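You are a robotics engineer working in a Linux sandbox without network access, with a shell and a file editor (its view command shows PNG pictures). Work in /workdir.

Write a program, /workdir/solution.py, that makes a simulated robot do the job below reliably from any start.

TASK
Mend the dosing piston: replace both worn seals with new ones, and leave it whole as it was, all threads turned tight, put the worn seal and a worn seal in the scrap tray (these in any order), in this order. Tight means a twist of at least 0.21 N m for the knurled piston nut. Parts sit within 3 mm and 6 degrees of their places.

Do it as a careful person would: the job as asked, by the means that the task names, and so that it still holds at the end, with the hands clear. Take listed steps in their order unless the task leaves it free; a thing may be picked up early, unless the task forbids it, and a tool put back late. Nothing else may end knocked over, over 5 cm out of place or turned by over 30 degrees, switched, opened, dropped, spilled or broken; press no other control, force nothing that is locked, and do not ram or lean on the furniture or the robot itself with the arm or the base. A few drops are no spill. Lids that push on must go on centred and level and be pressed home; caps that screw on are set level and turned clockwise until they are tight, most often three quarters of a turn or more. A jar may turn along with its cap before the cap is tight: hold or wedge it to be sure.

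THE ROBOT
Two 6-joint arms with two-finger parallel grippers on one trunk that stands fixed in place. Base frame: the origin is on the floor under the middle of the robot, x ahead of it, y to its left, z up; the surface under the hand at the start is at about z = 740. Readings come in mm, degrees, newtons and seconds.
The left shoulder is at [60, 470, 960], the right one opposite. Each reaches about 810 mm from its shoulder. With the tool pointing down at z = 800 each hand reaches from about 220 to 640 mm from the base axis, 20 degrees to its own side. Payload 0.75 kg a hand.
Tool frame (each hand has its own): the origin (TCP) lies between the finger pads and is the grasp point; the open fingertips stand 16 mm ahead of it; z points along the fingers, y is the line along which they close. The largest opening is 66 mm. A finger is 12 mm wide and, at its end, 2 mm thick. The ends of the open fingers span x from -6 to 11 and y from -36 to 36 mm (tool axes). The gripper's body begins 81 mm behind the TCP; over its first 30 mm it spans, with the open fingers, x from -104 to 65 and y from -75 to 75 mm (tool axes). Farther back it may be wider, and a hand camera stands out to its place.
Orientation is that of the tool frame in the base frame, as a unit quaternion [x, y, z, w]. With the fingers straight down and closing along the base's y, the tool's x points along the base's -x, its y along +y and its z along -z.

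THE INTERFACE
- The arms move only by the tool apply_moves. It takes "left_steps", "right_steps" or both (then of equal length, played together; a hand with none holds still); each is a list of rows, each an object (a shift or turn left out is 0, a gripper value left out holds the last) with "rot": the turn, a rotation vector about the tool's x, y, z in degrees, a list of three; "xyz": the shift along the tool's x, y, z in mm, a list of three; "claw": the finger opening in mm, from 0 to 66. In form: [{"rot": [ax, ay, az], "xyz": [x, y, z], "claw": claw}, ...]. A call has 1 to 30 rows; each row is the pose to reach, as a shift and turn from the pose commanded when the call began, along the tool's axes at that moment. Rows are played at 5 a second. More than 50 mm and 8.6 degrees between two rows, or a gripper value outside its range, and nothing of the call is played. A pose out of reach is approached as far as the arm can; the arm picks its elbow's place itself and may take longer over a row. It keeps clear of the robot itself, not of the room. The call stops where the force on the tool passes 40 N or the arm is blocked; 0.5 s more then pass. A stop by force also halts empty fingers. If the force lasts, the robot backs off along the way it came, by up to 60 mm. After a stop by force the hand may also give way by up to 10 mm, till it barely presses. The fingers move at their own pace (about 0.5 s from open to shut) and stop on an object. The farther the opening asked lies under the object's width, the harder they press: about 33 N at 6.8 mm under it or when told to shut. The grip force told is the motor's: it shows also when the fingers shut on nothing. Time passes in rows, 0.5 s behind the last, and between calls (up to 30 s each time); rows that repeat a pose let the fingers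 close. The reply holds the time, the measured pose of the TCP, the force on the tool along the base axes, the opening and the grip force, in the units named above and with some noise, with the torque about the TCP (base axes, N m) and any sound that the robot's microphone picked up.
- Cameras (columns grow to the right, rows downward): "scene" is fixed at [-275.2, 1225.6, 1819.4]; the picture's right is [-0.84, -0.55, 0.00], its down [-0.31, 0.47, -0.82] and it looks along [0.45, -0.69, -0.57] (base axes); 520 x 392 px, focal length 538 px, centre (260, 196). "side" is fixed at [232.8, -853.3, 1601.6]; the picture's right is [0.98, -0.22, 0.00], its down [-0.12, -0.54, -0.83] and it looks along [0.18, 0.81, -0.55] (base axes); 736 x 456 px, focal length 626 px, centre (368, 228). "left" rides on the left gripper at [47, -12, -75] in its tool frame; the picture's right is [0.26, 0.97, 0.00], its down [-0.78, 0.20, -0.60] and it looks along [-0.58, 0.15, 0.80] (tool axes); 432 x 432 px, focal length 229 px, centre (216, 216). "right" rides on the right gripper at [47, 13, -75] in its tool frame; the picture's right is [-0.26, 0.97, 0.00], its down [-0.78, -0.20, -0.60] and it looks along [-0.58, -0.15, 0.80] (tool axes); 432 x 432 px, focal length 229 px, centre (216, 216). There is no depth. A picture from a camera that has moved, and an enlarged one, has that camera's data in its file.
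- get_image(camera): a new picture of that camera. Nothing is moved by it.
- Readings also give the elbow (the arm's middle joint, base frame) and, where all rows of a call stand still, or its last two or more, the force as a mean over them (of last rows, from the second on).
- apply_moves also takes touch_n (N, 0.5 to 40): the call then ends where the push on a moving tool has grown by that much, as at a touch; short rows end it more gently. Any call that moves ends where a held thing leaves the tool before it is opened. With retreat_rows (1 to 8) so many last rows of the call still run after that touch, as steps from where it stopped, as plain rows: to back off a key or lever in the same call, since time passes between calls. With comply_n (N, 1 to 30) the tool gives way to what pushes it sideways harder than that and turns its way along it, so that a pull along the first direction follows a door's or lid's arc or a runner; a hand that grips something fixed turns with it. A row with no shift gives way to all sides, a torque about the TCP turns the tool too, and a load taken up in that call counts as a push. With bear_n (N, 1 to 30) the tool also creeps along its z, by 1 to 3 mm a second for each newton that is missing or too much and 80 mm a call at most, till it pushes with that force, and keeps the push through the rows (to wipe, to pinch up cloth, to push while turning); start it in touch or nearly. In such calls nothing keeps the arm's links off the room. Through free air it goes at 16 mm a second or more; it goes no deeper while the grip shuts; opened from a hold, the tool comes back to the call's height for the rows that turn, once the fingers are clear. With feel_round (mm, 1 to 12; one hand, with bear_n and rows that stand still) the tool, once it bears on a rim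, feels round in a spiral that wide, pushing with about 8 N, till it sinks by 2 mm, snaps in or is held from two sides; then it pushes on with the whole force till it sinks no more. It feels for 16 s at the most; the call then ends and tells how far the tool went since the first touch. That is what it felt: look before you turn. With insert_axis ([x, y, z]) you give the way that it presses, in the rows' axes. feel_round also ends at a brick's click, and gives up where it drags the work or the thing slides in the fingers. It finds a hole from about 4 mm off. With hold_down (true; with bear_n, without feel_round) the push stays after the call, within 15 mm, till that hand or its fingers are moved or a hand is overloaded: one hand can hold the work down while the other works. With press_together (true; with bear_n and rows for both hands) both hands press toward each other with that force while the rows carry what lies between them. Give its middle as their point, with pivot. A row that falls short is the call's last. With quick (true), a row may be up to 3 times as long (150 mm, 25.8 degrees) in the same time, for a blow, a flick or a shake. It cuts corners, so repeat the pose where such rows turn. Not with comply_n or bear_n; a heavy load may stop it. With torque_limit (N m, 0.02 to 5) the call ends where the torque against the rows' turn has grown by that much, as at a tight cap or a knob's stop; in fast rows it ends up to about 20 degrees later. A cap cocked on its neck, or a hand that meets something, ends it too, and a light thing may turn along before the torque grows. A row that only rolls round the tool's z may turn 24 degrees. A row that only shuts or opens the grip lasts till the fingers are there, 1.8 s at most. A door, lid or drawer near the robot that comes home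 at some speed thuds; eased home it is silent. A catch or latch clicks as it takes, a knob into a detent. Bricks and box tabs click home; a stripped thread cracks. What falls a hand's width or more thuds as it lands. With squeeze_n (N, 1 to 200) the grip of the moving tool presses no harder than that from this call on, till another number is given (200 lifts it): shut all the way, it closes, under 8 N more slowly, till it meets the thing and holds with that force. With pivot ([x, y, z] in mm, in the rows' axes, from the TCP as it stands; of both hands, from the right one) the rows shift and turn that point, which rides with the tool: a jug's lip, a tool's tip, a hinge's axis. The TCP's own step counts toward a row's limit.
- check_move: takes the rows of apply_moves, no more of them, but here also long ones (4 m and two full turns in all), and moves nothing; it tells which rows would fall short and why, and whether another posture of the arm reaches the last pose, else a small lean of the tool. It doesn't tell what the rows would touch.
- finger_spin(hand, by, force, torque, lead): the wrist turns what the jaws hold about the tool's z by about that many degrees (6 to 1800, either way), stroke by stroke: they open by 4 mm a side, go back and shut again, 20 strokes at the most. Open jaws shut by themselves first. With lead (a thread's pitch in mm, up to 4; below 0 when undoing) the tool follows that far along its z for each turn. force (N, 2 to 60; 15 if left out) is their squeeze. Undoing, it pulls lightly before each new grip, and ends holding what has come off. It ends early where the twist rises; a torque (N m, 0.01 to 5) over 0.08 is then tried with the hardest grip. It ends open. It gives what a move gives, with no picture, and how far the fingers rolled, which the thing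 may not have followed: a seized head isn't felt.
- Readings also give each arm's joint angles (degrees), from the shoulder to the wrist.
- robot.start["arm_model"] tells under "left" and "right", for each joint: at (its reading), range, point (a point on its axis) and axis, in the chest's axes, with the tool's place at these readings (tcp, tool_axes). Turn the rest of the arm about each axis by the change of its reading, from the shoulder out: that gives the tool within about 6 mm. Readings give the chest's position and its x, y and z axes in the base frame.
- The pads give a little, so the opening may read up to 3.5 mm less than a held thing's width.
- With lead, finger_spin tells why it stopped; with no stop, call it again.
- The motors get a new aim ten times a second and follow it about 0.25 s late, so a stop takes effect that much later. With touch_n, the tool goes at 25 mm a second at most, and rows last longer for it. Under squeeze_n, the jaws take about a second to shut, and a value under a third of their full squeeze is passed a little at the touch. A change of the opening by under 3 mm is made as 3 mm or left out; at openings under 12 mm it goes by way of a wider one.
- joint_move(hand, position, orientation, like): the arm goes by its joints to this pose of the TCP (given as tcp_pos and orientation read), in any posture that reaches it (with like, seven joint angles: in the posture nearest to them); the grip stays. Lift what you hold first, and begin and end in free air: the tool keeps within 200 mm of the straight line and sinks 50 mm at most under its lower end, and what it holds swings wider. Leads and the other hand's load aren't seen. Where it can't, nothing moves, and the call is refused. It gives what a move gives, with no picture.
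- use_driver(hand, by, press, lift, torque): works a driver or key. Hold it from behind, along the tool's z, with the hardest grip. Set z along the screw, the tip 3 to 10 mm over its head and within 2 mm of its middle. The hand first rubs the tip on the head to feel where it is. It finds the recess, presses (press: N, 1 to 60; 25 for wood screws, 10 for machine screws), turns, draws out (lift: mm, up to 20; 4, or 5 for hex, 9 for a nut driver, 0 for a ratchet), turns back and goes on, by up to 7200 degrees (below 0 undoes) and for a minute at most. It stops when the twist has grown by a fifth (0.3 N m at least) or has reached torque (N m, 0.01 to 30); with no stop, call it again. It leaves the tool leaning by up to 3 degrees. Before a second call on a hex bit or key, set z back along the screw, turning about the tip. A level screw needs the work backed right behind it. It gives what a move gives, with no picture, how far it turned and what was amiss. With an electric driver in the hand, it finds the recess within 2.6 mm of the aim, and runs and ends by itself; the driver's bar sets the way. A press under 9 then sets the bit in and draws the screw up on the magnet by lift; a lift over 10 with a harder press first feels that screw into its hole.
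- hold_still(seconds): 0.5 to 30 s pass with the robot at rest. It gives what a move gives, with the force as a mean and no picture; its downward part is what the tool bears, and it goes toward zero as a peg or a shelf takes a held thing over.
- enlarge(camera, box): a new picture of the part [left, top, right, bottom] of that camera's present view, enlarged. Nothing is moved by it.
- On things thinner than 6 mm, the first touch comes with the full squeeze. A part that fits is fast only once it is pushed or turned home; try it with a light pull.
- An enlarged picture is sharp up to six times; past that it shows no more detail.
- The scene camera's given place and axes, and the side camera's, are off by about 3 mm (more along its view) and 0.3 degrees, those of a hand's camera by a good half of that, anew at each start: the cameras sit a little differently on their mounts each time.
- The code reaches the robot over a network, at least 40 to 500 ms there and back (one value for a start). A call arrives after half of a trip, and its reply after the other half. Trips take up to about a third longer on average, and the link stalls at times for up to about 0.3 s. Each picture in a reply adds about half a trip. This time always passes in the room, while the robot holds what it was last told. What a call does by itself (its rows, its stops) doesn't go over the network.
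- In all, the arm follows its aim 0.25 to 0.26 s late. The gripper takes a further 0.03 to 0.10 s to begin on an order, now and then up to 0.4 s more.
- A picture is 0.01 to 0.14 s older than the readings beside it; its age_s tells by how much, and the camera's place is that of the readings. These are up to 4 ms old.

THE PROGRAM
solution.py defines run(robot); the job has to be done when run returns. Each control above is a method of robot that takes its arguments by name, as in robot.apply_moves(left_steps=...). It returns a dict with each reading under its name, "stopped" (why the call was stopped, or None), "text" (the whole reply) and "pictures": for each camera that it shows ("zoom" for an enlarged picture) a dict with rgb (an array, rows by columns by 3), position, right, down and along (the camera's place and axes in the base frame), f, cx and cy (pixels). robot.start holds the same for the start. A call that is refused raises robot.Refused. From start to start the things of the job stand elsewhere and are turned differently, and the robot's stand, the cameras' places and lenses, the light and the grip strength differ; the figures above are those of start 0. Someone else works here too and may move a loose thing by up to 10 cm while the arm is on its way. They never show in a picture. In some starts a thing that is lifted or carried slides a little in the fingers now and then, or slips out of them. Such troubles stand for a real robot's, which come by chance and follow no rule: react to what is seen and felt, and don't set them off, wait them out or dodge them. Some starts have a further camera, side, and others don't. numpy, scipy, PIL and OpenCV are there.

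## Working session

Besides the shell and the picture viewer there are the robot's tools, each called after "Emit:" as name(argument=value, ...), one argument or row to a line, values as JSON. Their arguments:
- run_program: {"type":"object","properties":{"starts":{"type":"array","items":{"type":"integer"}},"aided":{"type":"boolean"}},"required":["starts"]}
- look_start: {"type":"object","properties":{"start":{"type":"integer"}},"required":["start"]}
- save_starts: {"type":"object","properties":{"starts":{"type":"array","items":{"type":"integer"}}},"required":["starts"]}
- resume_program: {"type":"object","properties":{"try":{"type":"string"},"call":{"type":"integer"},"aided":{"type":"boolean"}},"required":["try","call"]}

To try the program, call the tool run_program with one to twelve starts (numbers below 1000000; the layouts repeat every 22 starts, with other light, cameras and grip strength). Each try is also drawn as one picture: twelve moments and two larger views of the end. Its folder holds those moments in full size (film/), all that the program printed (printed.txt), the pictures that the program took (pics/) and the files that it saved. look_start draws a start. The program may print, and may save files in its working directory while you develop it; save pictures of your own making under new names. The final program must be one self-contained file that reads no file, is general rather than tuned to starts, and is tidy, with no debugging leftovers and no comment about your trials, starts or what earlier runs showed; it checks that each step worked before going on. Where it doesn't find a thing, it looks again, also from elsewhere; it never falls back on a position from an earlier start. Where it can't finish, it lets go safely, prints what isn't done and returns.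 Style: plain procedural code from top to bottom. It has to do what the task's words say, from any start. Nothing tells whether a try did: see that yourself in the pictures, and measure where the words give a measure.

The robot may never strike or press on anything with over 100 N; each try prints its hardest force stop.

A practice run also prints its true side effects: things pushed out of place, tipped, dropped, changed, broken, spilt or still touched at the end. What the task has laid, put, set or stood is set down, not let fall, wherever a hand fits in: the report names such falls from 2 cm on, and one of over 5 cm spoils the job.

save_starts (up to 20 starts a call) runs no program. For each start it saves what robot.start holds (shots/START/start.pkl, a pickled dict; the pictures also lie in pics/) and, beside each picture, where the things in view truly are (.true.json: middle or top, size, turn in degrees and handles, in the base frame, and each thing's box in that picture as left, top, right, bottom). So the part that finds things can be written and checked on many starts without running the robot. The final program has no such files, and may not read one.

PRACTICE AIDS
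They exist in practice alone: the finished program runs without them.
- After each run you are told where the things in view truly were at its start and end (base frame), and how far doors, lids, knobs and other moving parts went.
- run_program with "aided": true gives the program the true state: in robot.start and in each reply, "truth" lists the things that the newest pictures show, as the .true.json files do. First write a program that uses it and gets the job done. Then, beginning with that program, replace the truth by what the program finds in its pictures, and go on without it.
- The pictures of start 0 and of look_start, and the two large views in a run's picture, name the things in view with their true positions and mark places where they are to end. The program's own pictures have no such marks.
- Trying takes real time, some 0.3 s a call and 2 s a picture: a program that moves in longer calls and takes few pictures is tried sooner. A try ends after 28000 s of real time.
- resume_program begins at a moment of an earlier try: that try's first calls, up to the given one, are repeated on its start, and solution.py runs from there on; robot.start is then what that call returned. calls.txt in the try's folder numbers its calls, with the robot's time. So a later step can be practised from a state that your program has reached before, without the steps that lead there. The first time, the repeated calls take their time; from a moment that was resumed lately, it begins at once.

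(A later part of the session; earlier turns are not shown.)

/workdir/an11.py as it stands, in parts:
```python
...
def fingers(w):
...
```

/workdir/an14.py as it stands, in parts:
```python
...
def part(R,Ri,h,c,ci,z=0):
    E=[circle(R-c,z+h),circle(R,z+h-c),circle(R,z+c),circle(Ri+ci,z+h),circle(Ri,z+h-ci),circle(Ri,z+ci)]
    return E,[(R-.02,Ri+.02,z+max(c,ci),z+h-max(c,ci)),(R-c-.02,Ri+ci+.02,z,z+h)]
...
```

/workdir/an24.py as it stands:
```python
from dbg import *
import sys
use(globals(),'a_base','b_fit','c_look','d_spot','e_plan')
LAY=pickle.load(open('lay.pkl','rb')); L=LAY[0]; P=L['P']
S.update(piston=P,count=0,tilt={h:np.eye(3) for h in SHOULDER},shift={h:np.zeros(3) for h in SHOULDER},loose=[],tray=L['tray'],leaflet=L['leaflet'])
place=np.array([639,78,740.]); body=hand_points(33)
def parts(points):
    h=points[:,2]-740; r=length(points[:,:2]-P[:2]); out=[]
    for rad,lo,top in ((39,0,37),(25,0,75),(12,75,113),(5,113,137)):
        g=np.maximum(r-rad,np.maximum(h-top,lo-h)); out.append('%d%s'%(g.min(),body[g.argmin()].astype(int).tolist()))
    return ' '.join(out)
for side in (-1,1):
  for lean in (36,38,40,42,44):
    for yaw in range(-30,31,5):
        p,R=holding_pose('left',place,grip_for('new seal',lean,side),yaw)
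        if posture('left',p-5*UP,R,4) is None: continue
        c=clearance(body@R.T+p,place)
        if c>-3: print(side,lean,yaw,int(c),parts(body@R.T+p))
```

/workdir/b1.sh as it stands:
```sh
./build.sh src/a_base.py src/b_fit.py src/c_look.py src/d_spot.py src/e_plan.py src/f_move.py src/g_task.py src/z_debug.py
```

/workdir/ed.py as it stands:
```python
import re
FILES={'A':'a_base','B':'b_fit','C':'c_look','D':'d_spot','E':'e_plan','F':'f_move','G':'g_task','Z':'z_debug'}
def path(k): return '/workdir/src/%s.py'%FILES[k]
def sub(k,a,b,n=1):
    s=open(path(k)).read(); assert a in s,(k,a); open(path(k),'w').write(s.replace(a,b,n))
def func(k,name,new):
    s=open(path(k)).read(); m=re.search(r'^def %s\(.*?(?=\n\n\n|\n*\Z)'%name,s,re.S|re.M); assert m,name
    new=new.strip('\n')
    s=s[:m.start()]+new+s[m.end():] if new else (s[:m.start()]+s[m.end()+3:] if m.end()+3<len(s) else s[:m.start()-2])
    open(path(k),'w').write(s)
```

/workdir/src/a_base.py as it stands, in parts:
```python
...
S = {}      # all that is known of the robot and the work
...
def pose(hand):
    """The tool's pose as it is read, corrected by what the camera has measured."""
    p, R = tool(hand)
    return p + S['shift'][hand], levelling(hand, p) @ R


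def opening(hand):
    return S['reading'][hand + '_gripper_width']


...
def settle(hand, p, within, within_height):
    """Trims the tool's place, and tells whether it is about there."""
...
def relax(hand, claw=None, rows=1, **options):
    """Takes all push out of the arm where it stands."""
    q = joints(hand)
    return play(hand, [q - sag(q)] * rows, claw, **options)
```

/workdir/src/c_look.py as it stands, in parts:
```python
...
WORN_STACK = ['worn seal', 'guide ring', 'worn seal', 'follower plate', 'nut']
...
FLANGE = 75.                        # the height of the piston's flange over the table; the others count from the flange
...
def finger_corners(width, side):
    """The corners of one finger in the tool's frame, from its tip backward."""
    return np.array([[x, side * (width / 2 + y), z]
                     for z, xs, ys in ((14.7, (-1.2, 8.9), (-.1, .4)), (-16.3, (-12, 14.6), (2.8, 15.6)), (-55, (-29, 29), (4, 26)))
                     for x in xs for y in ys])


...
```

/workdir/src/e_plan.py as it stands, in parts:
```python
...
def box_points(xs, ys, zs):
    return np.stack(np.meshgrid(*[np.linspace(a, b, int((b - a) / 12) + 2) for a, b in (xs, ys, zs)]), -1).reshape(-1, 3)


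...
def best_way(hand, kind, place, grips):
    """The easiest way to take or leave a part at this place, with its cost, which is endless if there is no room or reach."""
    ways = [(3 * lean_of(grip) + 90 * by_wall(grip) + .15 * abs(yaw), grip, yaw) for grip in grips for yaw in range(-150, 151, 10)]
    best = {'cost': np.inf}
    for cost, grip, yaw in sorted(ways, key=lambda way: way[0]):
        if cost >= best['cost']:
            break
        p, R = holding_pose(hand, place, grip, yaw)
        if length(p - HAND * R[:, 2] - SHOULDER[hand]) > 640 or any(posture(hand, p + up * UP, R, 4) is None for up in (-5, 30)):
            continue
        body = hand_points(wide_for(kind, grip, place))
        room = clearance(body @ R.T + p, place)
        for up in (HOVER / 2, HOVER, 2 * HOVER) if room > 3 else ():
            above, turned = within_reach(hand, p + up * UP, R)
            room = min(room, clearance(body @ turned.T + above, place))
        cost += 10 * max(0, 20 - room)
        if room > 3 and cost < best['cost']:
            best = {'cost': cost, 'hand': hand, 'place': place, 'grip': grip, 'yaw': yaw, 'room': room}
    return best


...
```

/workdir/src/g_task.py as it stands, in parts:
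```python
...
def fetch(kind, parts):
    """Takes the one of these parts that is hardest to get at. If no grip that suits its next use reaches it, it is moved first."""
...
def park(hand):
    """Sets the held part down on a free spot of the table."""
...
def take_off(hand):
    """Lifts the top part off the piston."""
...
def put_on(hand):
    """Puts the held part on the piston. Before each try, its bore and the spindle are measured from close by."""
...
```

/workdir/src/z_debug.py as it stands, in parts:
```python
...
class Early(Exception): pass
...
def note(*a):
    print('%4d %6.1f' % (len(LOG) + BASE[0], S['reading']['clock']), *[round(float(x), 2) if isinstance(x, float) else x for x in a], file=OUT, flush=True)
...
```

View /workdir/v/a.jpg

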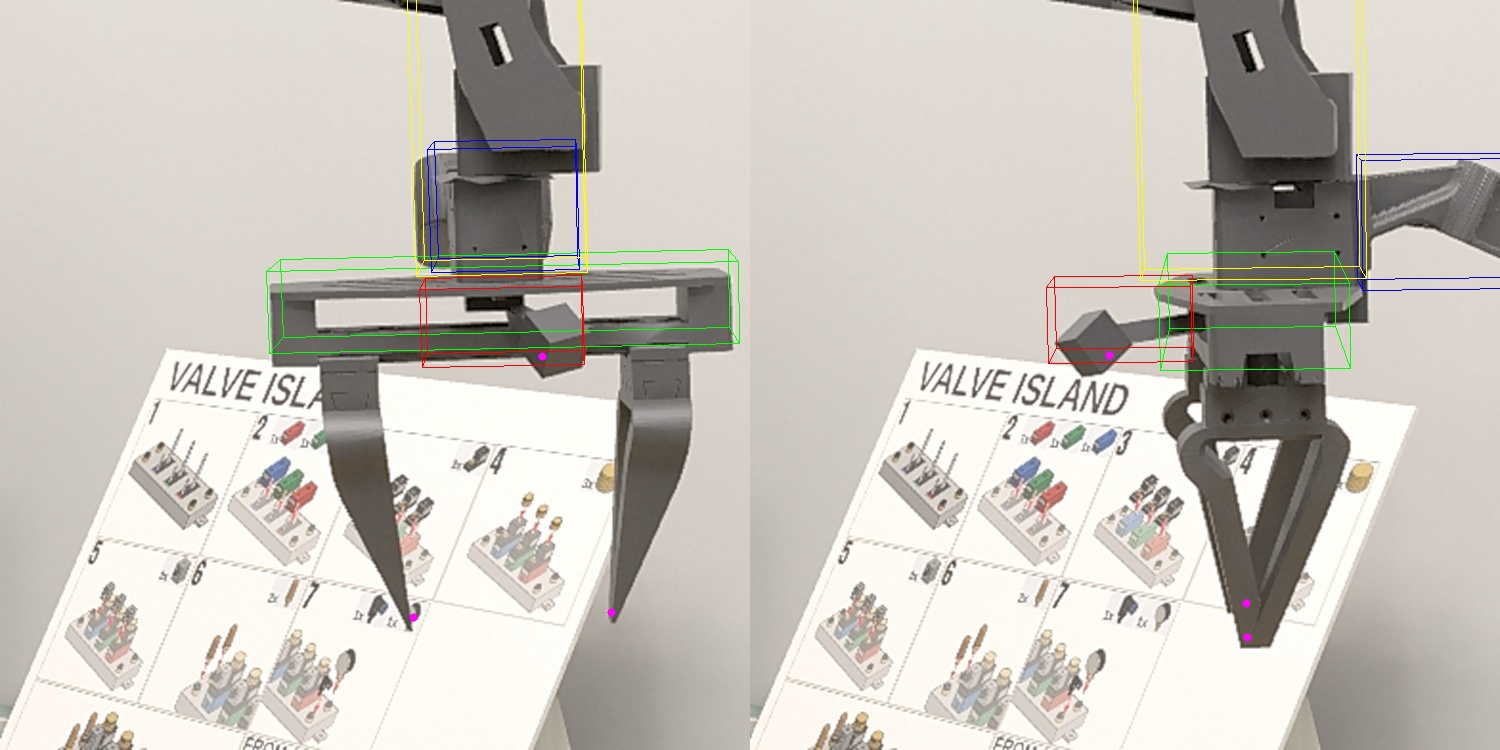

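```bash
cd /workdir && cat > p5.py <<'E'
from ed import *
func('E','hand_points','''
def hand_points(hand, width):
    """Points all over the gripper, in the tool's frame: rail, its plate, camera, bracket, motor, wrist and fingers."""
    camera = (-27, -2) if hand == 'left' else (2, 27)
    points = [box_points(*box) for box in (
        ((-20, 20), (-75, 75), (-100, -76)), ((-30, 30), (-50, 50), (-100, -92)), ((20, 66), camera, (-93, -71)),
        ((-110, -30), (-25, 25), (-137, -96)), ((-25, 25), (-19, 19), (-135, -100)), ((-30, 30), (-30, 30), (-200, -135)))]
    for side in (-1, 1):
        corners = finger_corners(width, side)
        points += [np.linspace(corners[k], corners[k + 4], 8) for k in range(8)] + [corners[8:] * [.7, 1, 1.25]]
    return np.vstack(points)
''')
sub('E',"hand_points(wide_for","hand_points(hand, wide_for")
E
python3 p5.py && bash b1.sh && sed -i "s/hand_points(33)/hand_points('left',33)/; s/c>-3/c>3/" an24.py && python3 an24.py && python3 an18.py 0 3 5 8 15 17
```

```text
-1 38 25 3 13[66, -2, -82] 3[30, 50, -92] 8[30, 30, -135] 15[30, 30, -135]
1 38 5 7 13[66, -2, -82] 15[30, 50, -100] 7[30, 30, -145] 10[20, 30, -178]
1 40 5 5 11[66, -2, -93] 13[30, 50, -100] 5[30, 30, -145] 10[30, 30, -156]
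1 40 10 10 20[66, -2, -93] 10[30, 50, -100] 14[30, 30, -156] 21[10, 30, -178]
1 42 5 3 10[66, -2, -93] 11[30, 50, -100] 3[30, 30, -156] 10[10, 30, -178]
1 42 10 8 20[66, -2, -93] 8[30, 50, -100] 14[30, 30, -145] 21[30, 30, -145]
1 42 15 8 23[20, 42, -68] 8[30, 50, -100] 21[30, 50, -100] 32[-10, 30, -189]
1 44 5 3 10[66, -2, -93] 9[30, 50, -100] 3[30, 30, -145] 10[0, 30, -178]
1 44 10 6 20[66, -2, -93] 6[30, 50, -100] 14[30, 30, -145] 21[30, 30, -145]
1 44 15 7 22[20, 42, -68] 7[30, 50, -100] 20[30, 50, -100] 32[-20, 30, -189]
 0 d184 || l c0 l0 y0 r45; l c0 l0 y0 r45; || F l c274 l36 y10 r3; F l c274 l36 y10 r3; TRAY 10/0 l c146 l0 y0 r5, l c146 l0 y0 r5 1 4
 3 d158 || l c0 l0 y0 r33; l c0 l0 y0 r33; || l c102 l0 y-100 r11; F l c134 l26 y70 r15; TRAY 10/0 l c149 l0 y20 r5, l c149 l0 y20 r5 2 4
 5 d167 || l c5 l2 y0 r49; l c5 l2 y0 r49; || l c111 l2 y60 r10; l c113 l2 y60 r10; TRAY 10/0 l c146 l0 y0 r5, l c146 l0 y0 r5 0 4
 8 d136 || l c46 l-4 y-110 r18; l c46 l-4 y-110 r18; || l c117 l-4 y80 r10; l c124 l8 y-120 r11; TRAY 10/0 l c147 l0 y10 r5, l c147 l0 y10 r5 1 4
15 d182 || l c45 l14 y20 r20; l c45 l14 y20 r20; || l c17 l0 y90 r19; l c17 l0 y90 r19; TRAY 10/0 l c146 l0 y0 r5, l c149 l0 y20 r5 0 4
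17 d161 || l c30 l10 y0 r52; l c30 l10 y0 r52; || l c45 l14 y20 r20; l c74 l14 y20 r17; TRAY 10/0 l c146 l0 y0 r5, l c146 l0 y0 r5 0 3
```

```bash
cd /workdir && python3 - <<'E'
from ed import *
sub('E',"cost += 10 * max(0, 20 - room)","cost += 10 * max(0, 20 - room) + 15 * max(0, 8 - room)")
E
bash b1.sh && python3 an18.py 0 && cat > summ.sh <<'E'
#!/bin/bash
# one-line-per-event summary of a run
for d in runs/$1_start*; do echo "== $d $(grep END $d/log.txt | cut -c1-50)"; grep -B2 "TROUBLE\|STOPPED\|HEARD" $d/log.txt | grep -v "^--\|leaflet\|  tray [0-9]\|spotted" | sed 's/  */ /g' | cut -c1-125 | head -${2:-20}; done
E
chmod +x summ.sh
```

```text
 0 d184 || l c0 l0 y0 r45; l c0 l0 y0 r45; || F lW c303 l39 y10 r10; F l c341 l36 y10 r3; TRAY 10/0 l c185 l0 y0 r5, l c185 l0 y0 r5 1 3
```

Emit:
run_program(
  starts=[0,2,3,5,8,21],
  aided=true,
)

```text
start 0: the program ran to its end; ended at 769 s after 503 calls; force stops 0; side effects: none; picture: runs/024_start0/film.png
truly, at the start (base frame, mm): new seal middle [639.0, 78.0, 745.0], turned -90.0 degrees; guide ring middle [542.0, 163.0, 834.0], turned -90.0 degrees; new seal middle [406.0, 1.0, 745.0], turned 19.0 degrees; follower plate middle [542.0, 163.0, 858.0], turned -90.0 degrees; knurled piston nut middle [542.0, 163.0, 872.0], turned -90.0 degrees; worn seal middle [542.0, 163.0, 820.0], turned -90.0 degrees; worn seal middle [542.0, 163.0, 847.0], turned -90.0 degrees; scrap top [410.0, 182.0, 744.0], turned -119.0 degrees; white spares box left front ear middle [430.0, -115.0, 741.0], turned to -0.0 degrees (shut 90.0, open 0.0); white spares box inner wall middle [373.0, -222.0, 741.0], turned to -0.0 degrees (shut 90.0, open 0.0); white spares box wall top middle [401.0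, -222.0, 741.0], turned to -0.0 degrees (shut 90.0, open 0.0); white spares box front wall middle [430.0, -222.0, 741.0], turned to -0.0 degrees (shut 90.0, open 0.0); white spares box left side middle [522.0, -115.0, 741.0], turned to -0.0 degrees (shut 90.0, open 0.0); white spares box middle [522.0, -222.0, 741.0], turned -90.0 degrees; white spares box right front ear middle [430.0, -330.0, 741.0], turned to -0.0 degrees (shut 90.0, open 0.0); scrap tray middle [410.0, 182.0, 754.0], turned -119.0 degrees
truly, at the end (base frame, mm): new seal middle [543.0, 162.0, 820.0], turned -124.0 degrees; guide ring middle [542.0, 162.0, 834.0], turned -102.0 degrees; new seal middle [542.0, 162.0, 847.0], turned 37.0 degrees; follower plate middle [542.0, 163.0, 858.0], turned -93.0 degrees; knurled piston nut middle [542.0, 163.0, 872.0], turned -48.0 degrees; worn seal middle [436.0, 167.0, 749.0], turned -97.0 degrees; worn seal middle [390.0, 193.0, 749.0], turned -86.0 degrees; scrap top [417.0, 175.0, 744.0], turned -118.0 degrees; knurled coil nut middle [412.0, 443.0, 748.0], turned 90.0 degrees; knurled coil nut middle [412.0, 503.0, 748.0], turned 90.0 degrees; seal tin middle [422.0, -433.0, 750.0], turned -78.0 degrees; knurled coil nut middle [412.0, 563.0, 748.0], turned 90.0 degrees; coil plug middle [477.0, 443.0, 754.0], turned -90.0 degrees; coil plug middle [477.0, 503.0, 754.0], turned -90.0 degrees; coil plug middle [477.0, 563.0, 754.0], turned -90.0 degrees; white spares box right front ear middle [430.0, -330.0, 741.0], turned to -0.0 degrees (shut 90.0, open 0.0)
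truly, parts that move: white spares box left front ear turns from 90 (shut) to 0 (open) degrees: -0 at the start, -0 to -0 on the way, -0 at the end; white spares box inner wall turns from 90 (shut) to 0 (open) degrees: -0 at the start, -0 to -0 on the way, -0 at the end; white spares box wall top turns from 90 (shut) to 0 (open) degrees: -0 at the start, -0 to -0 on the way, -0 at the end; white spares box front wall turns from 90 (shut) to 0 (open) degrees: -0 at the start, -0 to -0 on the way, -0 at the end; white spares box left side turns from 90 (shut) to 0 (open) degrees: -0 at the start, -0 to -0 on the way, -0 at the end; white spares box right front ear turns from 90 (shut) to 0 (open) degrees: -0 at the start, -0 to -0 on the way, -0 at the end; white spares box left back ear turns from 90 (shut) to 0 (open) degrees: 0 at the start, 0 to 0 on the way, 0 at the end; white spares box left lid wing turns from 90 (shut) to 0 (open) degrees: 0 at the start, 0 to 0 on the way, 0 at the end
The nut is tight with 0.39 N m.
The piston is mended and the worn seals are in the scrap tray.

start 2: the program ran to its end; ended at 866 s after 493 calls; force stops 0; side effects: none; picture: runs/024_start2/film.png
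truly, at the start (base frame, mm): new seal middle [363.0, -94.0, 745.0], turned 148.0 degrees; guide ring middle [392.0, 63.0, 834.0], turned -90.0 degrees; new seal middle [466.0, -128.0, 745.0], turned 30.0 degrees; follower plate middle [392.0, 63.0, 858.0], turned -90.0 degrees; knurled piston nut middle [392.0, 63.0, 872.0], turned -90.0 degrees; worn seal middle [392.0, 63.0, 820.0], turned -90.0 degrees; worn seal middle [392.0, 63.0, 847.0], turned -90.0 degrees; scrap top [410.0, 191.0, 744.0], turned -69.0 degrees; white spares box left front ear middle [280.0, -215.0, 741.0], turned to -0.0 degrees (shut 90.0, open 0.0); white spares box left side middle [372.0, -215.0, 741.0], turned to -0.0 degrees (shut 90.0, open 0.0); white spares box left back ear middle [464.0, -216.0, 741.0], turned to 0.0 degrees (shut 90.0, open 0.0); white spares box front wall middle [280.0, -322.0, 741.0], turned to -0.0 degrees (shut 90.0, open 0.0); white spares box middle [372.0, -322.0, 741.0], turned -90.0 degrees; white spares box wall top middle [251.0, -322.0, 741.0], turned to -0.0 degrees (shut 90.0, open 0.0); white spares box inner wall middle [223.0, -322.0, 741.0], turned to -0.0 degrees (shut 90.0, open 0.0); scrap tray middle [410.0, 191.0, 754.0], turned -69.0 degrees
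truly, at the end (base frame, mm): new seal middle [392.0, 63.0, 847.0], turned 161.0 degrees; guide ring middle [392.0, 62.0, 834.0], turned 99.0 degrees; new seal middle [392.0, 63.0, 820.0], turned -158.0 degrees; follower plate middle [392.0, 62.0, 858.0], turned -90.0 degrees; knurled piston nut middle [392.0, 63.0, 871.0], turned -49.0 degrees; worn seal middle [441.0, 202.0, 749.0], turned -50.0 degrees; worn seal middle [386.0, 183.0, 749.0], turned -19.0 degrees; scrap top [410.0, 191.0, 744.0], turned -69.0 degrees; knurled coil nut middle [262.0, 463.0, 748.0], turned 90.0 degrees; coil plug middle [327.0, 463.0, 754.0], turned -90.0 degrees; seal tin middle [272.0, -533.0, 750.0], turned -78.0 degrees; knurled coil nut middle [262.0, 403.0, 748.0], turned 90.0 degrees; coil plug middle [327.0, 402.0, 754.0], turned -90.0 degrees; bronze silencer middle [404.0, 437.0, 770.0], turned -90.0 degrees; white spares box right front ear middle [280.0, -430.0, 741.0], turned to -0.0 degrees (shut 90.0, open 0.0); fuse carton middle [362.0, -537.0, 750.0], turned -96.0 degrees
truly, parts that move: white spares box left front ear turns from 90 (shut) to 0 (open) degrees: -0 at the start, -0 to -0 on the way, -0 at the end; white spares box left side turns from 90 (shut) to 0 (open) degrees: -0 at the start, -0 to -0 on the way, -0 at the end; white spares box left back ear turns from 90 (shut) to 0 (open) degrees: 0 at the start, 0 to 0 on the way, 0 at the end; white spares box front wall turns from 90 (shut) to 0 (open) degrees: -0 at the start, -0 to -0 on the way, -0 at the end; white spares box wall top turns from 90 (shut) to 0 (open) degrees: -0 at the start, -0 to -0 on the way, -0 at the end; white spares box inner wall turns from 90 (shut) to 0 (open) degrees: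 -0 at the start, -0 to -0 on the way, -0 at the end; white spares box right front ear turns from 90 (shut) to 0 (open) degrees: -0 at the start, -0 to -0 on the way, -0 at the end; white spares box right side turns from 90 (shut) to 0 (open) degrees: -0 at the start, -0 to -0 on the way, -0 at the end
The nut is tight with 0.39 N m.
The piston is mended and the worn seals are in the scrap tray.

start 3: the program ran to its end; ended at 744 s after 499 calls; force stops 0; side effects: none; picture: runs/024_start3/film.png
truly, at the start (base frame, mm): new seal middle [293.0, 8.0, 745.0], turned 128.0 degrees; guide ring middle [392.0, 113.0, 834.0], turned -90.0 degrees; new seal middle [316.0, 103.0, 745.0], turned -81.0 degrees; follower plate middle [392.0, 113.0, 858.0], turned -90.0 degrees; knurled piston nut middle [392.0, 113.0, 872.0], turned -90.0 degrees; worn seal middle [392.0, 113.0, 820.0], turned -90.0 degrees; worn seal middle [392.0, 113.0, 847.0], turned -90.0 degrees; scrap top [346.0, 225.0, 744.0], turned -80.0 degrees; white spares box left side middle [372.0, -165.0, 741.0], turned to -0.0 degrees (shut 90.0, open 0.0); white spares box left front ear middle [280.0, -165.0, 741.0], turned to -0.0 degrees (shut 90.0, open 0.0); white spares box left back ear middle [464.0, -165.0, 741.0], turned to 0.0 degrees (shut 90.0, open 0.0); white spares box middle [372.0, -272.0, 741.0], turned -90.0 degrees; white spares box front wall middle [280.0, -272.0, 741.0], turned to -0.0 degrees (shut 90.0, open 0.0); white spares box wall top middle [251.0, -272.0, 741.0], turned to -0.0 degrees (shut 90.0, open 0.0); white spares box inner wall middle [223.0, -272.0, 741.0], turned to -0.0 degrees (shut 90.0, open 0.0); white spares box left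 lid wing middle [555.0, -176.0, 741.0], turned to 0.0 degrees (shut 90.0, open 0.0)
truly, at the end (base frame, mm): new seal middle [392.0, 112.0, 847.0], turned 152.0 degrees; guide ring middle [392.0, 112.0, 834.0], turned -86.0 degrees; new seal middle [392.0, 113.0, 820.0], turned 49.0 degrees; follower plate middle [392.0, 113.0, 858.0], turned -84.0 degrees; knurled piston nut middle [392.0, 113.0, 871.0], turned -42.0 degrees; worn seal middle [321.0, 223.0, 749.0], turned 7.0 degrees; worn seal middle [374.0, 232.0, 749.0], turned 42.0 degrees; scrap top [346.0, 227.0, 744.0], turned -80.0 degrees; knurled coil nut middle [262.0, 453.0, 748.0], turned 90.0 degrees; coil plug middle [327.0, 453.0, 754.0], turned -90.0 degrees; knurled coil nut middle [262.0, 513.0, 748.0], turned 90.0 degrees; seal tin middle [272.0, -482.0, 750.0], turned -78.0 degrees; coil plug middle [327.0, 513.0, 754.0], turned -90.0 degrees; bronze silencer middle [404.0, 488.0, 770.0], turned -90.0 degrees; knurled coil nut middle [262.0, 393.0, 748.0], turned 90.0 degrees; coil plug middle [327.0, 393.0, 754.0], turned -90.0 degrees
truly, parts that move: white spares box left side turns from 90 (shut) to 0 (open) degrees: -0 at the start, -0 to -0 on the way, -0 at the end; white spares box left front ear turns from 90 (shut) to 0 (open) degrees: -0 at the start, -0 to -0 on the way, -0 at the end; white spares box left back ear turns from 90 (shut) to 0 (open) degrees: 0 at the start, 0 to 0 on the way, 0 at the end; white spares box front wall turns from 90 (shut) to 0 (open) degrees: -0 at the start, -0 to -0 on the way, -0 at the end; white spares box wall top turns from 90 (shut) to 0 (open) degrees: -0 at the start, -0 to -0 on the way, -0 at the end; white spares box inner wall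 turns from 90 (shut) to 0 (open) degrees: -0 at the start, -0 to -0 on the way, -0 at the end; white spares box left lid wing turns from 90 (shut) to 0 (open) degrees: 0 at the start, 0 to 0 on the way, 0 at the end; white spares box right front ear turns from 90 (shut) to 0 (open) degrees: -0 at the start, -0 to -0 on the way, -0 at the end
Trouble: the follower plate slipped out of the fingers. Taking stock again.
Trouble: the new seal is not where it was. Taking stock again.
The nut is tight with 0.39 N m.
The piston is mended and the worn seals are in the scrap tray.

start 5: the program ran to its end; ended at 940 s after 429 calls; force stops 0; side effects: none; picture: runs/024_start5/film.png
truly, at the start (base frame, mm): new seal middle [447.0, 30.0, 745.0], turned 54.0 degrees; guide ring middle [392.0, 163.0, 834.0], turned -90.0 degrees; new seal middle [473.0, 163.0, 745.0], turned 102.0 degrees; follower plate middle [392.0, 163.0, 858.0], turned -90.0 degrees; knurled piston nut middle [392.0, 163.0, 872.0], turned -90.0 degrees; worn seal middle [392.0, 163.0, 820.0], turned -90.0 degrees; worn seal middle [392.0, 163.0, 847.0], turned -90.0 degrees; scrap top [419.0, 297.0, 744.0], turned -83.0 degrees; white spares box left side middle [372.0, -115.0, 741.0], turned to -0.0 degrees (shut 90.0, open 0.0); white spares box left front ear middle [280.0, -115.0, 741.0], turned to -0.0 degrees (shut 90.0, open 0.0); white spares box left back ear middle [464.0, -115.0, 741.0], turned to 0.0 degrees (shut 90.0, open 0.0); white spares box middle [372.0, -222.0, 741.0], turned -90.0 degrees; white spares box front wall middle [280.0, -222.0, 741.0], turned to -0.0 degrees (shut 90.0, open 0.0); white spares box wall top middle [251.0, -222.0, 741.0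], turned to -0.0 degrees (shut 90.0, open 0.0); white spares box back wall middle [465.0, -222.0, 741.0], turned to -0.0 degrees (shut 90.0, open 0.0); white spares box left lid wing middle [555.0, -126.0, 741.0], turned to 0.0 degrees (shut 90.0, open 0.0)
truly, at the end (base frame, mm): new seal middle [456.0, -4.0, 745.0], turned 49.0 degrees; guide ring middle [392.0, 162.0, 834.0], turned -88.0 degrees; new seal middle [392.0, 163.0, 820.0], turned 35.0 degrees; follower plate middle [268.0, 198.0, 745.0], turned -99.0 degrees; knurled piston nut middle [317.0, 58.0, 748.0], turned -36.0 degrees; worn seal middle [269.0, 282.0, 745.0], turned -98.0 degrees; worn seal middle [269.0, 119.0, 745.0], turned -96.0 degrees; scrap top [419.0, 297.0, 744.0], turned -83.0 degrees; knurled coil nut middle [262.0, 503.0, 748.0], turned 90.0 degrees; knurled coil nut middle [262.0, 443.0, 748.0], turned 90.0 degrees; coil plug middle [327.0, 503.0, 754.0], turned -90.0 degrees; seal tin middle [272.0, -432.0, 750.0], turned -78.0 degrees; coil plug middle [327.0, 443.0, 754.0], turned -90.0 degrees; bronze silencer middle [404.0, 468.0, 770.0], turned -90.0 degrees; knurled coil nut middle [262.0, 563.0, 748.0], turned 90.0 degrees; coil plug middle [327.0, 563.0, 754.0], turned -90.0 degrees
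truly, parts that move: white spares box left side turns from 90 (shut) to 0 (open) degrees: -0 at the start, -0 to -0 on the way, -0 at the end; white spares box left front ear turns from 90 (shut) to 0 (open) degrees: -0 at the start, -0 to -0 on the way, -0 at the end; white spares box left back ear turns from 90 (shut) to 0 (open) degrees: 0 at the start, 0 to 0 on the way, 0 at the end; white spares box front wall turns from 90 (shut) to 0 (open) degrees: -0 at the start, -0 to -0 on the way, -0 at the end; white spares box wall top turns from 90 (shut) to 0 (open) degrees: -0 at the start, -0 to -0 on the way, -0 at the end; white spares box back wall turns from 90 (shut) to 0 (open) degrees: -0 at the start, -0 to -0 on the way, -0 at the end; white spares box left lid wing turns from 90 (shut) to 0 (open) degrees: 0 at the start, 0 to 0 on the way, 0 at the end; white spares box right front ear turns from 90 (shut) to 0 (open) degrees: -0 at the start, -0 to -0 on the way, -0 at the end
Trouble: the new seal does not go home. Taking stock again.
Trouble: the new seal is not where it was. Taking stock again.
Trouble: a pose is out of reach. Taking stock again.
Trouble: a pose is out of reach. Taking stock again.
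Trouble: a pose is out of reach. Taking stock again.
Trouble: a pose is out of reach. Taking stock again.
Trouble: a pose is out of reach. Taking stock again.
Trouble: a pose is out of reach. Taking stock again.
Trouble: a pose is out of reach. Taking stock again.
Trouble: a pose is out of reach. Taking stock again.
Trouble: a pose is out of reach. Taking stock again.
Trouble: a pose is out of reach. Taking stock again.
Not done: building the piston up with new seals, tightening the nut, laying both worn seals in the scrap tray.

start 8: the program ran to its end; ended at 670 s after 454 calls; force stops 0; side effects: none; picture: runs/024_start8/film.png
truly, at the start (base frame, mm): new seal middle [495.0, 131.0, 745.0], turned -178.0 degrees; guide ring middle [442.0, 63.0, 834.0], turned -90.0 degrees; new seal middle [353.0, 77.0, 745.0], turned -66.0 degrees; follower plate middle [442.0, 63.0, 858.0], turned -90.0 degrees; knurled piston nut middle [442.0, 63.0, 872.0], turned -90.0 degrees; worn seal middle [442.0, 63.0, 820.0], turned -90.0 degrees; worn seal middle [442.0, 63.0, 847.0], turned -90.0 degrees; scrap top [375.0, 199.0, 744.0], turned -90.0 degrees; scrap tray middle [375.0, 199.0, 754.0], turned -90.0 degrees; white spares box left front ear middle [330.0, -215.0, 741.0], turned to -0.0 degrees (shut 90.0, open 0.0); knurled coil nut middle [312.0, 343.0, 748.0], turned 90.0 degrees; coil plug middle [377.0, 343.0, 754.0], turned -90.0 degrees; white spares box left side middle [422.0, -215.0, 741.0], turned to -0.0 degrees (shut 90.0, open 0.0); bronze silencer middle [454.0, 367.0, 770.0], turned -90.0 degrees; knurled coil nut middle [312.0, 403.0, 748.0], turned 90.0 degrees; coil plug middle [377.0, 403.0, 754.0], turned -90.0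 degrees
truly, at the end (base frame, mm): new seal middle [442.0, 63.0, 820.0], turned -68.0 degrees; guide ring middle [442.0, 62.0, 834.0], turned -83.0 degrees; new seal middle [442.0, 62.0, 847.0], turned 49.0 degrees; follower plate middle [442.0, 63.0, 858.0], turned -86.0 degrees; knurled piston nut middle [442.0, 62.0, 871.0], turned -94.0 degrees; worn seal middle [405.0, 197.0, 749.0], turned -79.0 degrees; worn seal middle [347.0, 199.0, 749.0], turned -86.0 degrees; scrap top [376.0, 198.0, 744.0], turned -90.0 degrees; knurled coil nut middle [312.0, 463.0, 748.0], turned 90.0 degrees; knurled coil nut middle [312.0, 403.0, 748.0], turned 90.0 degrees; seal tin middle [322.0, -533.0, 750.0], turned -78.0 degrees; coil plug middle [377.0, 463.0, 754.0], turned -90.0 degrees; white spares box right front ear middle [330.0, -430.0, 741.0], turned to -0.0 degrees (shut 90.0, open 0.0); coil plug middle [377.0, 403.0, 754.0], turned -90.0 degrees; knurled coil nut middle [312.0, 343.0, 748.0], turned 90.0 degrees; bronze silencer middle [454.0, 437.0, 770.0], turned -90.0 degrees
truly, parts that move: white spares box left front ear turns from 90 (shut) to 0 (open) degrees: -0 at the start, -0 to -0 on the way, -0 at the end; white spares box left side turns from 90 (shut) to 0 (open) degrees: -0 at the start, -0 to -0 on the way, -0 at the end; white spares box right front ear turns from 90 (shut) to 0 (open) degrees: -0 at the start, -0 to -0 on the way, -0 at the end; white spares box inner wall turns from 90 (shut) to 0 (open) degrees: -0 at the start, -0 to -0 on the way, -0 at the end; white spares box left back ear turns from 90 (shut) to 0 (open) degrees: 0 at the start, 0 to 0 on the way, 0 at the end; white spares box front wall turns from 90 (shut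) to 0 (open) degrees: -0 at the start, -0 to -0 on the way, -0 at the end; white spares box wall top turns from 90 (shut) to 0 (open) degrees: -0 at the start, -0 to -0 on the way, -0 at the end; white spares box left lid wing turns from 90 (shut) to 0 (open) degrees: 0 at the start, 0 to 0 on the way, 0 at the end
The nut is tight with 0.52 N m.
The piston is mended and the worn seals are in the scrap tray.

start 21: the program ran to its end; ended at 951 s after 444 calls; force stops 4, the hardest at 46 N; side effects: none; picture: runs/024_start21/film.png
truly, at the start (base frame, mm): new seal middle [465.0, 128.0, 745.0], turned 179.0 degrees; guide ring middle [392.0, 163.0, 834.0], turned -90.0 degrees; new seal middle [454.0, 54.0, 745.0], turned 116.0 degrees; follower plate middle [392.0, 163.0, 858.0], turned -90.0 degrees; knurled piston nut middle [392.0, 163.0, 872.0], turned -90.0 degrees; worn seal middle [392.0, 163.0, 820.0], turned -90.0 degrees; worn seal middle [392.0, 163.0, 847.0], turned -90.0 degrees; scrap top [391.0, 302.0, 744.0], turned -91.0 degrees; white spares box left front ear middle [280.0, -115.0, 741.0], turned to -0.0 degrees (shut 90.0, open 0.0); white spares box left side middle [372.0, -115.0, 741.0], turned to -0.0 degrees (shut 90.0, open 0.0); white spares box left back ear middle [464.0, -116.0, 741.0], turned to 0.0 degrees (shut 90.0, open 0.0); white spares box front wall middle [280.0, -222.0, 741.0], turned to -0.0 degrees (shut 90.0, open 0.0); white spares box wall top middle [251.0, -222.0, 741.0], turned to -0.0 degrees (shut 90.0, open 0.0); white spares box inner wall middle [223.0, -222.0, 741.0], turned to -0.0 degrees (shut 90.0, open 0.0); white spares box middle [372.0, -222.0, 741.0], turned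 -90.0 degrees; white spares box back wall middle [465.0, -222.0, 741.0], turned to -0.0 degrees (shut 90.0, open 0.0)
truly, at the end (base frame, mm): new seal middle [394.0, 161.0, 851.0], turned 138.0 degrees; guide ring middle [278.0, 218.0, 748.0], turned -136.0 degrees; new seal middle [454.0, 54.0, 745.0], turned 116.0 degrees; follower plate middle [277.0, 112.0, 745.0], turned -106.0 degrees; knurled piston nut middle [357.0, 43.0, 748.0], turned -28.0 degrees; worn seal middle [258.0, 339.0, 745.0], turned -31.0 degrees; worn seal middle [285.0, -5.0, 745.0], turned -112.0 degrees; scrap top [391.0, 302.0, 744.0], turned -91.0 degrees; knurled coil nut middle [262.0, 443.0, 748.0], turned 90.0 degrees; knurled coil nut middle [262.0, 503.0, 748.0], turned 90.0 degrees; coil plug middle [327.0, 443.0, 754.0], turned -90.0 degrees; coil plug middle [327.0, 503.0, 754.0], turned -90.0 degrees; bronze silencer middle [404.0, 467.0, 770.0], turned -90.0 degrees; seal tin middle [272.0, -433.0, 750.0], turned -78.0 degrees; knurled coil nut middle [262.0, 563.0, 748.0], turned 90.0 degrees; bronze silencer middle [404.0, 537.0, 770.0], turned -90.0 degrees
truly, parts that move: white spares box left front ear turns from 90 (shut) to 0 (open) degrees: -0 at the start, -0 to -0 on the way, -0 at the end; white spares box left side turns from 90 (shut) to 0 (open) degrees: -0 at the start, -0 to -0 on the way, -0 at the end; white spares box left back ear turns from 90 (shut) to 0 (open) degrees: 0 at the start, 0 to 0 on the way, 0 at the end; white spares box front wall turns from 90 (shut) to 0 (open) degrees: -0 at the start, -0 to -0 on the way, -0 at the end; white spares box wall top turns from 90 (shut) to 0 (open) degrees: -0 at the start, -0 to -0 on the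 way, -0 at the end; white spares box inner wall turns from 90 (shut) to 0 (open) degrees: -0 at the start, -0 to -0 on the way, -0 at the end; white spares box back wall turns from 90 (shut) to 0 (open) degrees: -0 at the start, -0 to -0 on the way, -0 at the end; white spares box right front ear turns from 90 (shut) to 0 (open) degrees: -0 at the start, -0 to -0 on the way, -0 at the end
Trouble: the new seal is not seen in the fingers. Taking stock again.
Trouble: the new seal does not go home. Taking stock again.
Trouble: the new seal does not come to stand. Taking stock again.
Trouble: the new seal does not come to stand. Taking stock again.
Trouble: the new seal does not come to stand. Taking stock again.
Trouble: the new seal does not come to stand. Taking stock again.
Trouble: the new seal does not come to stand. Taking stock again.
Trouble: the new seal does not come to stand. Taking stock again.
Trouble: the new seal does not come to stand. Taking stock again.
Trouble: the new seal slipped out of the fingers. Taking stock again.
Trouble: the new seal is not seen on the piston. Taking stock again.
Trouble: the new seal is not where it was. Taking stock again.
Not done: building the piston up with new seals, tightening the nut, laying both worn seals in the scrap tray.
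```

```bash
cd /workdir; for s in 5 21; do echo == $s; sed -n '/CHECKPOINT build 0/,$p' runs/024_start$s/log.txt | grep -v "leaflet\|  tray [0-9]\|spotted\|  stack\|  spot" | sed 's/  */ /g' | cut -c1-125 | awk '/TROUBLE/{n++} n<4' | grep -v "crept\|settled" | head -70; done
```

```text
== 5
 163 322.6 CHECKPOINT build 0
 163 322.6 PICK new seal left [472. 170. 743.] cost 131 lean 6 yaw 60 room 9
 166 332.1 measure [ 1.73 1.7 -1.65] [0.86 0.03] 0.74 [ 3.23 -2.68 3.28]
 168 334.8 measure [ 0.43 -0.05 0.24] [0.14 0.06] 0.84 [ 3.15 -2.81 3.29]
 171 341.5 shut new seal 47.3 4.3 [ 0.3 0.23 -0.61]
 175 348.4 held [ 3.33 0.41 19.23] [-0.84 0.41 1.43] [-4.95 0.6 ] 0.78
 175 348.4 measure [ 0.47 0.39 -1.19] [ 0.19 -0.12] 0.71 [ 3.7 -2.21 3.26]
 178 354.0 held [ 4.18 0.14 17.6 ] [ 0.85 -0.27 -1.63] [-6.16 0.27] 0.82
 178 354.0 through [0.61 0.86 0.12] [0.33 0.18] 0.76
 182 361.0 entered [ 0.49 -0.62 -8.38]
 185 365.0 held [ 5.1 0.15 15.17] [ 0.92 0.02 -2.43] [-6.63 0.01] 0.74
 185 365.0 seated [0.51 0.38 0.84] [-1.8, 2.0, 8.0]
 191 373.2 measure [-0.92 -0.63 1.74] [-0.01 0.6 ] 0.68 [ 4.32 -2.63 3.26]
 191 373.2 CHECKPOINT build 1
 191 373.2 PICK guide ring left [350. 2. 744.] cost 0 lean 0 yaw 0 room 26
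 194 381.4 measure [ 0.99 -1.31 0.88] [-0.19 -0.29] 0.63 [ 4.19 -2.31 3.25]
 196 384.1 measure [0.29 0.09 0.07] [ 0.01 -0.07] 0.69 [ 4.13 -2.28 3.25]
 199 389.8 shut guide ring 47.3 33.0 [-0.36 -0.23 -0.86]
 203 395.8 held [ 2.8 0.13 18.75] [-0.7 0.13 -0.37] [ 0.16 -0.13] 0.67
 203 395.8 measure [ 0.32 -0.92 0.51] [0.19 0.52] 0.72 [ 4.52 -3.15 3.28]
 206 400.6 held [ 2.91 0.1 18.67] [ 0.11 -0.02 -0.08] [-0.17 -0. ] 0.73
 206 400.6 through [0.18 0.53 0.09] [-0.04 -0.27] 0.68
 210 407.4 entered [ 0.06 -0.41 -9.15]
 213 410.9 held [ 2.99 0.16 18.64] [ 0.08 0.05 -0.03] [ 0.3 -0.33] 0.72
 213 410.9 seated [ 0.86 -0.21 -0.12] [-1.8, 2.1, 15.4]
 219 419.2 measure [-1.53 0.95 -0.18] [-1. -1.39] 0.56 [ 4.18 -0.92 3.2 ]
 219 419.2 CHECKPOINT build 2
 219 419.2 PICK new seal left [446. 40. 743.] cost 0 lean 0 yaw 0 room 47
 222 427.6 measure [ 4.21 -0.03 1.01] [0.34 0.65] 0.79 [ 4.42 -1.61 3.22]
 224 430.4 measure [-0.36 -0.99 -0.21] [0.49 0.28] 0.86 [ 4.29 -2.16 3.25]
 227 437.2 shut new seal 46.8 4.1 [ 0.64 -1.07 1.39]
 231 443.1 held [ 4.56 0.6 19.79] [1.06 0.6 2.27] [ 0.85 -0.4 ] 0.74
 231 443.1 measure [ 0.74 -0.79 2.03] [0.48 1.11] 0.61 [ 4.54 -2.07 3.24]
 234 448.0 held [ 5.21 0.39 18.56] [ 0.65 -0.21 -1.24] [-0.34 -0.63] 0.76
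 234 448.0 through [ 1.46 -0.7 -0.25] [0.19 0.07] 0.57
 239 457.0 entered [ 1.95 -1.39 -6.31]
 242 460.3 held [ 8.27 0.33 14.81] [ 3.06 -0.06 -3.74] [-14.96 0.37] 0.84
 242 460.3 seated [ 0.9 -0.04 3.82] [-2.1, 1.3, 10.5]
 242 460.3 TROUBLE the new seal does not go home
 251 482.6 PARK new seal left [369. 19. 745.] cost 68 lean 15 yaw 0 room 33
 257 498.9 down [-0.56 -0.31 -1.68]
 263 507.6 measure [-2.35 1.35 -2.11] [ 0.28 -0.3 ] 0.57 [ 3.77 -0.88 3.2 ]
 269 527.9 CHECKPOINT build 2
 269 527.9 PICK new seal left [355. 21. 743.] cost 0 lean 0 yaw 0 room 38
 272 537.2 measure failed [-12.36 16.81 -2.93] [0.04 0.14] 0.06
 272 537.2 TROUBLE the new seal is not where it was
 278 546.6 measure [ 0.03 -0.31 1.62] [0.26 0.58] 0.55 [ 3.95 -1.49 3.22]
 284 566.7 CHECKPOINT build 2
 284 566.7 PICK new seal left [451. 10. 745.] cost 23 lean 8 yaw 0 room 53
 287 575.8 measure [ 8.77 -4.3 -2.13] [0.72 0.26] 0.8 [ 3.66 -2.19 3.25]
 287 575.8 TROUBLE a pose is out of reach
 293 585.2 measure [-0.26 0.17 -1.82] [-0.41 -0.49] 0.56 [ 3.95 -0.84 3.2 ]
 299 605.7 CHECKPOINT build 2
 299 605.7 PICK new seal left [451. 10. 743.] cost 18 lean 6 yaw 0 room 51
 302 615.1 measure [ 9.11 -4.35 0.1 ] [1.03 0.71] 0.81 [ 3.79 -2.09 3.24]
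== 21
 171 316.6 CHECKPOINT build 0
 171 316.6 PICK new seal left [463. 131. 742.] cost 127 lean 2 yaw 30 room 8
 174 324.9 measure [ 1.43 -2.78 0.06] [ 0.16 -0.14] 0.79 [-0.53 0.09 3.82]
 176 327.3 measure [ 0.22 0.1 -0.85] [-0.07 0.14] 0.86 [-0.39 0.02 3.82]
 180 334.6 shut new seal 47.2 5.1 [-0.29 0.3 -0.55]
 184 340.3 held [ 2.19 0.3 18.48] [-1.52 0.3 0.86] [-0.66 0.76] 0.76
 184 340.3 measure [ 0.3 -0.3 -0.11] [0.08 0.18] 0.74 [-0.27 -0.11 3.82]
 187 345.3 held [ 2.99 0.05 16.92] [ 0.8 -0.25 -1.55] [-1.9 0.31] 0.83
 187 345.3 through [ 0.13 -0.63 0.01] [-0.01 0.17] 0.72
 189 349.6 entered [ 0.74 -1.57 -6.55]
 190 352.2 STOPPED stopped in row 7 (left hand): the held thing left the tool; the commanded pose is now the measured one []
 192 354.2 held [ 1.99 0.82 18.28] [-0.99 0.76 1.36] [ 9.2 -2.81] 0.33
 192 354.2 held [ 2.31 0.52 26.2 ] [-0.68 0.47 9.28] [ 9.72 -2.58] 0.4
 192 354.2 TROUBLE the new seal is not seen in the fingers
 202 376.6 PARK new seal left [363. -29. 740.] cost 58 lean 1 yaw 0 room 21
 208 392.3 down [-1.61 1.12 -0.05]
 214 401.3 measure [-0.89 0.42 0.22] [-0.11 -0.04] 0.69 [-0.26 0.18 3.82]
 220 420.6 CHECKPOINT build 0
 220 420.6 PICK new seal left [356. -21. 741.] cost 1 lean 0 yaw 10 room 22
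 223 430.0 measure [ 1.47 -3.53 1.27] [-0.15 -0.06] 0.83 [-0.23 0.34 3.82]
 225 432.3 measure [ 0.49 -0.67 0.01] [0.07 0.22] 0.88 [-0.08 0.16 3.82]
 228 438.6 shut new seal 47.0 4.4 [-1.26 2.4 -1.76]
 232 444.2 held [ 0.35 0.14 16.45] [-3.15 0.14 -1.07] [1.58 0.53] 0.77
 232 444.2 measure [ 0.34 -0.07 -0.15] [0.02 0.15] 0.78 [-0.18 0.05 3.82]
 235 449.5 held [ 0.96 -0.04 15.27] [ 0.61 -0.19 -1.19] [0.55 0.07] 0.81
 235 449.5 through [ 0.25 -0.01 0.19] [0.14 0.33] 0.74
 242 459.4 entered [ 0.77 -0.75 -6.67]
 243 461.4 STOPPED stopped in row 7 (left hand): the held thing left the tool; the commanded pose is now the measured one []
 245 462.9 held [-1.22 0.91 16.05] [-2.17 0.96 0.78] [ 7.76 -2.87] 0.32
 245 462.9 held [-11.7 -1.81 1.98] [-12.66 -1.77 -13.29] [-9.01 4.04] 0.48
 245 462.9 seated [ 8.26 -10.84 13.93] [-4.2, 3.3, 10.4]
 245 462.9 TROUBLE the new seal does not go home
 255 485.1 PARK new seal left [399. -29. 740.] cost 121 lean 9 yaw 10 room 20
 261 501.7 STOPPED stopped in row 6 (left hand): the force on the tool passed its limit at 40 N (the readings are from after 
 261 501.7 down [ 0.13 -1.81 18.96]
 261 501.7 TROUBLE the new seal does not come to stand
 271 523.6 PARK new seal left [351. -41. 740.] cost 168 lean 9 yaw 40 room 16
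 277 540.8 down [ 0.23 -3.44 18.86]
```

```bash
cd /workdir && cat > exp/seal.py <<'E'
SQUEEZE = [5]
def grasp(hand, kind, grip, p):
    settle(hand, p, .9, 1.3)
    soft = 'seal' in kind and p[2] < S['piston'][2] - FLANGE / 2
    relax(hand, 0, 9 if soft else 4, squeeze_n=SQUEEZE[0] if soft else 200)
    note('  shut', kind, opening(hand), S['reading'][hand + '_finger_force'], pose(hand)[0] - p)
    S['held'] = {'kind': kind, 'grip': grip, 'width': opening(hand)}
def build_piston():
    WORN_STACK[0] = 'new seal'
    for SQUEEZE[0] in (200, 14, 200, 14):
        note('TRIAL', SQUEEZE[0])
        hand = fetch('new seal', [[part for part in S['loose'] if part['kind'] == 'new seal'][-1]])
        try:
            put_on(hand)
        except Trouble as t:
            note('TROUBLE', t); raise Early()
        take_off(hand); park(hand)
    raise Early()
E
./build.sh src/a_base.py src/b_fit.py src/c_look.py src/d_spot.py src/e_plan.py src/f_move.py src/g_task.py src/z_debug.py exp/seal.py; echo "024_start21 171" > resume.txt; ls runs/024_start21/cp_171.pkl
```

```text
runs/024_start21/cp_171.pkl
```

Emit:
resume_program(
  try="024_start21",
  call=171,
  aided=true,
)

```text
start 21: the program crashed; ended at 317 s after 0 calls; force stops 0; side effects: none; picture: runs/025_start21/film.png
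truly, at the start (base frame, mm): new seal middle [465.0, 128.0, 745.0], turned 179.0 degrees; guide ring middle [392.0, 163.0, 834.0], turned -90.0 degrees; new seal middle [454.0, 54.0, 745.0], turned 116.0 degrees; follower plate middle [392.0, 163.0, 858.0], turned -90.0 degrees; knurled piston nut middle [392.0, 163.0, 872.0], turned -90.0 degrees; worn seal middle [392.0, 163.0, 820.0], turned -90.0 degrees; worn seal middle [392.0, 163.0, 847.0], turned -90.0 degrees; scrap top [391.0, 302.0, 744.0], turned -91.0 degrees; white spares box left front ear middle [280.0, -115.0, 741.0], turned to -0.0 degrees (shut 90.0, open 0.0); white spares box left side middle [372.0, -115.0, 741.0], turned to -0.0 degrees (shut 90.0, open 0.0); white spares box left back ear middle [464.0, -116.0, 741.0], turned to 0.0 degrees (shut 90.0, open 0.0); white spares box front wall middle [280.0, -222.0, 741.0], turned to -0.0 degrees (shut 90.0, open 0.0); white spares box wall top middle [251.0, -222.0, 741.0], turned to -0.0 degrees (shut 90.0, open 0.0); white spares box inner wall middle [223.0, -222.0, 741.0], turned to -0.0 degrees (shut 90.0, open 0.0); white spares box middle [372.0, -222.0, 741.0], turned -90.0 degrees; white spares box back wall middle [465.0, -222.0, 741.0], turned to -0.0 degrees (shut 90.0, open 0.0)
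truly, at the end (base frame, mm): new seal middle [465.0, 128.0, 745.0], turned 179.0 degrees; guide ring middle [278.0, 218.0, 748.0], turned -136.0 degrees; new seal middle [454.0, 54.0, 745.0], turned 116.0 degrees; follower plate middle [277.0, 112.0, 745.0], turned -106.0 degrees; knurled piston nut middle [357.0, 43.0, 748.0], turned -28.0 degrees; worn seal middle [258.0, 339.0, 745.0], turned -31.0 degrees; worn seal middle [285.0, -5.0, 745.0], turned -112.0 degrees; scrap top [391.0, 302.0, 744.0], turned -91.0 degrees; scrap tray middle [391.0, 302.0, 754.0], turned -91.0 degrees; piston leaflet middle [646.0, 165.0, 873.0], turned -89.0 degrees; coil plug middle [327.0, 443.0, 754.0], turned -90.0 degrees; white spares box left side middle [372.0, -115.0, 741.0], turned to -0.0 degrees (shut 90.0, open 0.0); bronze silencer middle [404.0, 467.0, 770.0], turned -90.0 degrees; pressure gauge middle [460.0, 467.0, 778.0], turned -90.0 degrees; white spares box left back ear middle [464.0, -116.0, 741.0], turned to 0.0 degrees (shut 90.0, open 0.0); white spares box left front ear middle [280.0, -115.0, 741.0], turned to -0.0 degrees (shut 90.0, open 0.0)
truly, parts that move: white spares box left front ear turns from 90 (shut) to 0 (open) degrees: -0 at the start, -0 to -0 on the way, -0 at the end; white spares box left side turns from 90 (shut) to 0 (open) degrees: -0 at the start, -0 to -0 on the way, -0 at the end; white spares box left back ear turns from 90 (shut) to 0 (open) degrees: 0 at the start, 0 to 0 on the way, 0 at the end; white spares box front wall turns from 90 (shut) to 0 (open) degrees: -0 at the start, -0 to -0 on the way, -0 at the end; white spares box wall top turns from 90 (shut) to 0 (open) degrees: -0 at the start, -0 to -0 on the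 way, -0 at the end; white spares box inner wall turns from 90 (shut) to 0 (open) degrees: -0 at the start, -0 to -0 on the way, -0 at the end; white spares box back wall turns from 90 (shut) to 0 (open) degrees: -0 at the start, -0 to -0 on the way, -0 at the end; white spares box right front ear turns from 90 (shut) to 0 (open) degrees: -0 at the start, -0 to -0 on the way, -0 at the end
Traceback (most recent call last):
  File "solution.py", line 1463, in run
    S['camera'][hand], S['aim'][hand] = placed(robot.start['pictures'][hand], -p @ R, R.T), joints(hand)
                                               ~~~~~~~~~~~~~~~~~~~~~~~^^^^^^
KeyError: 'left'
```

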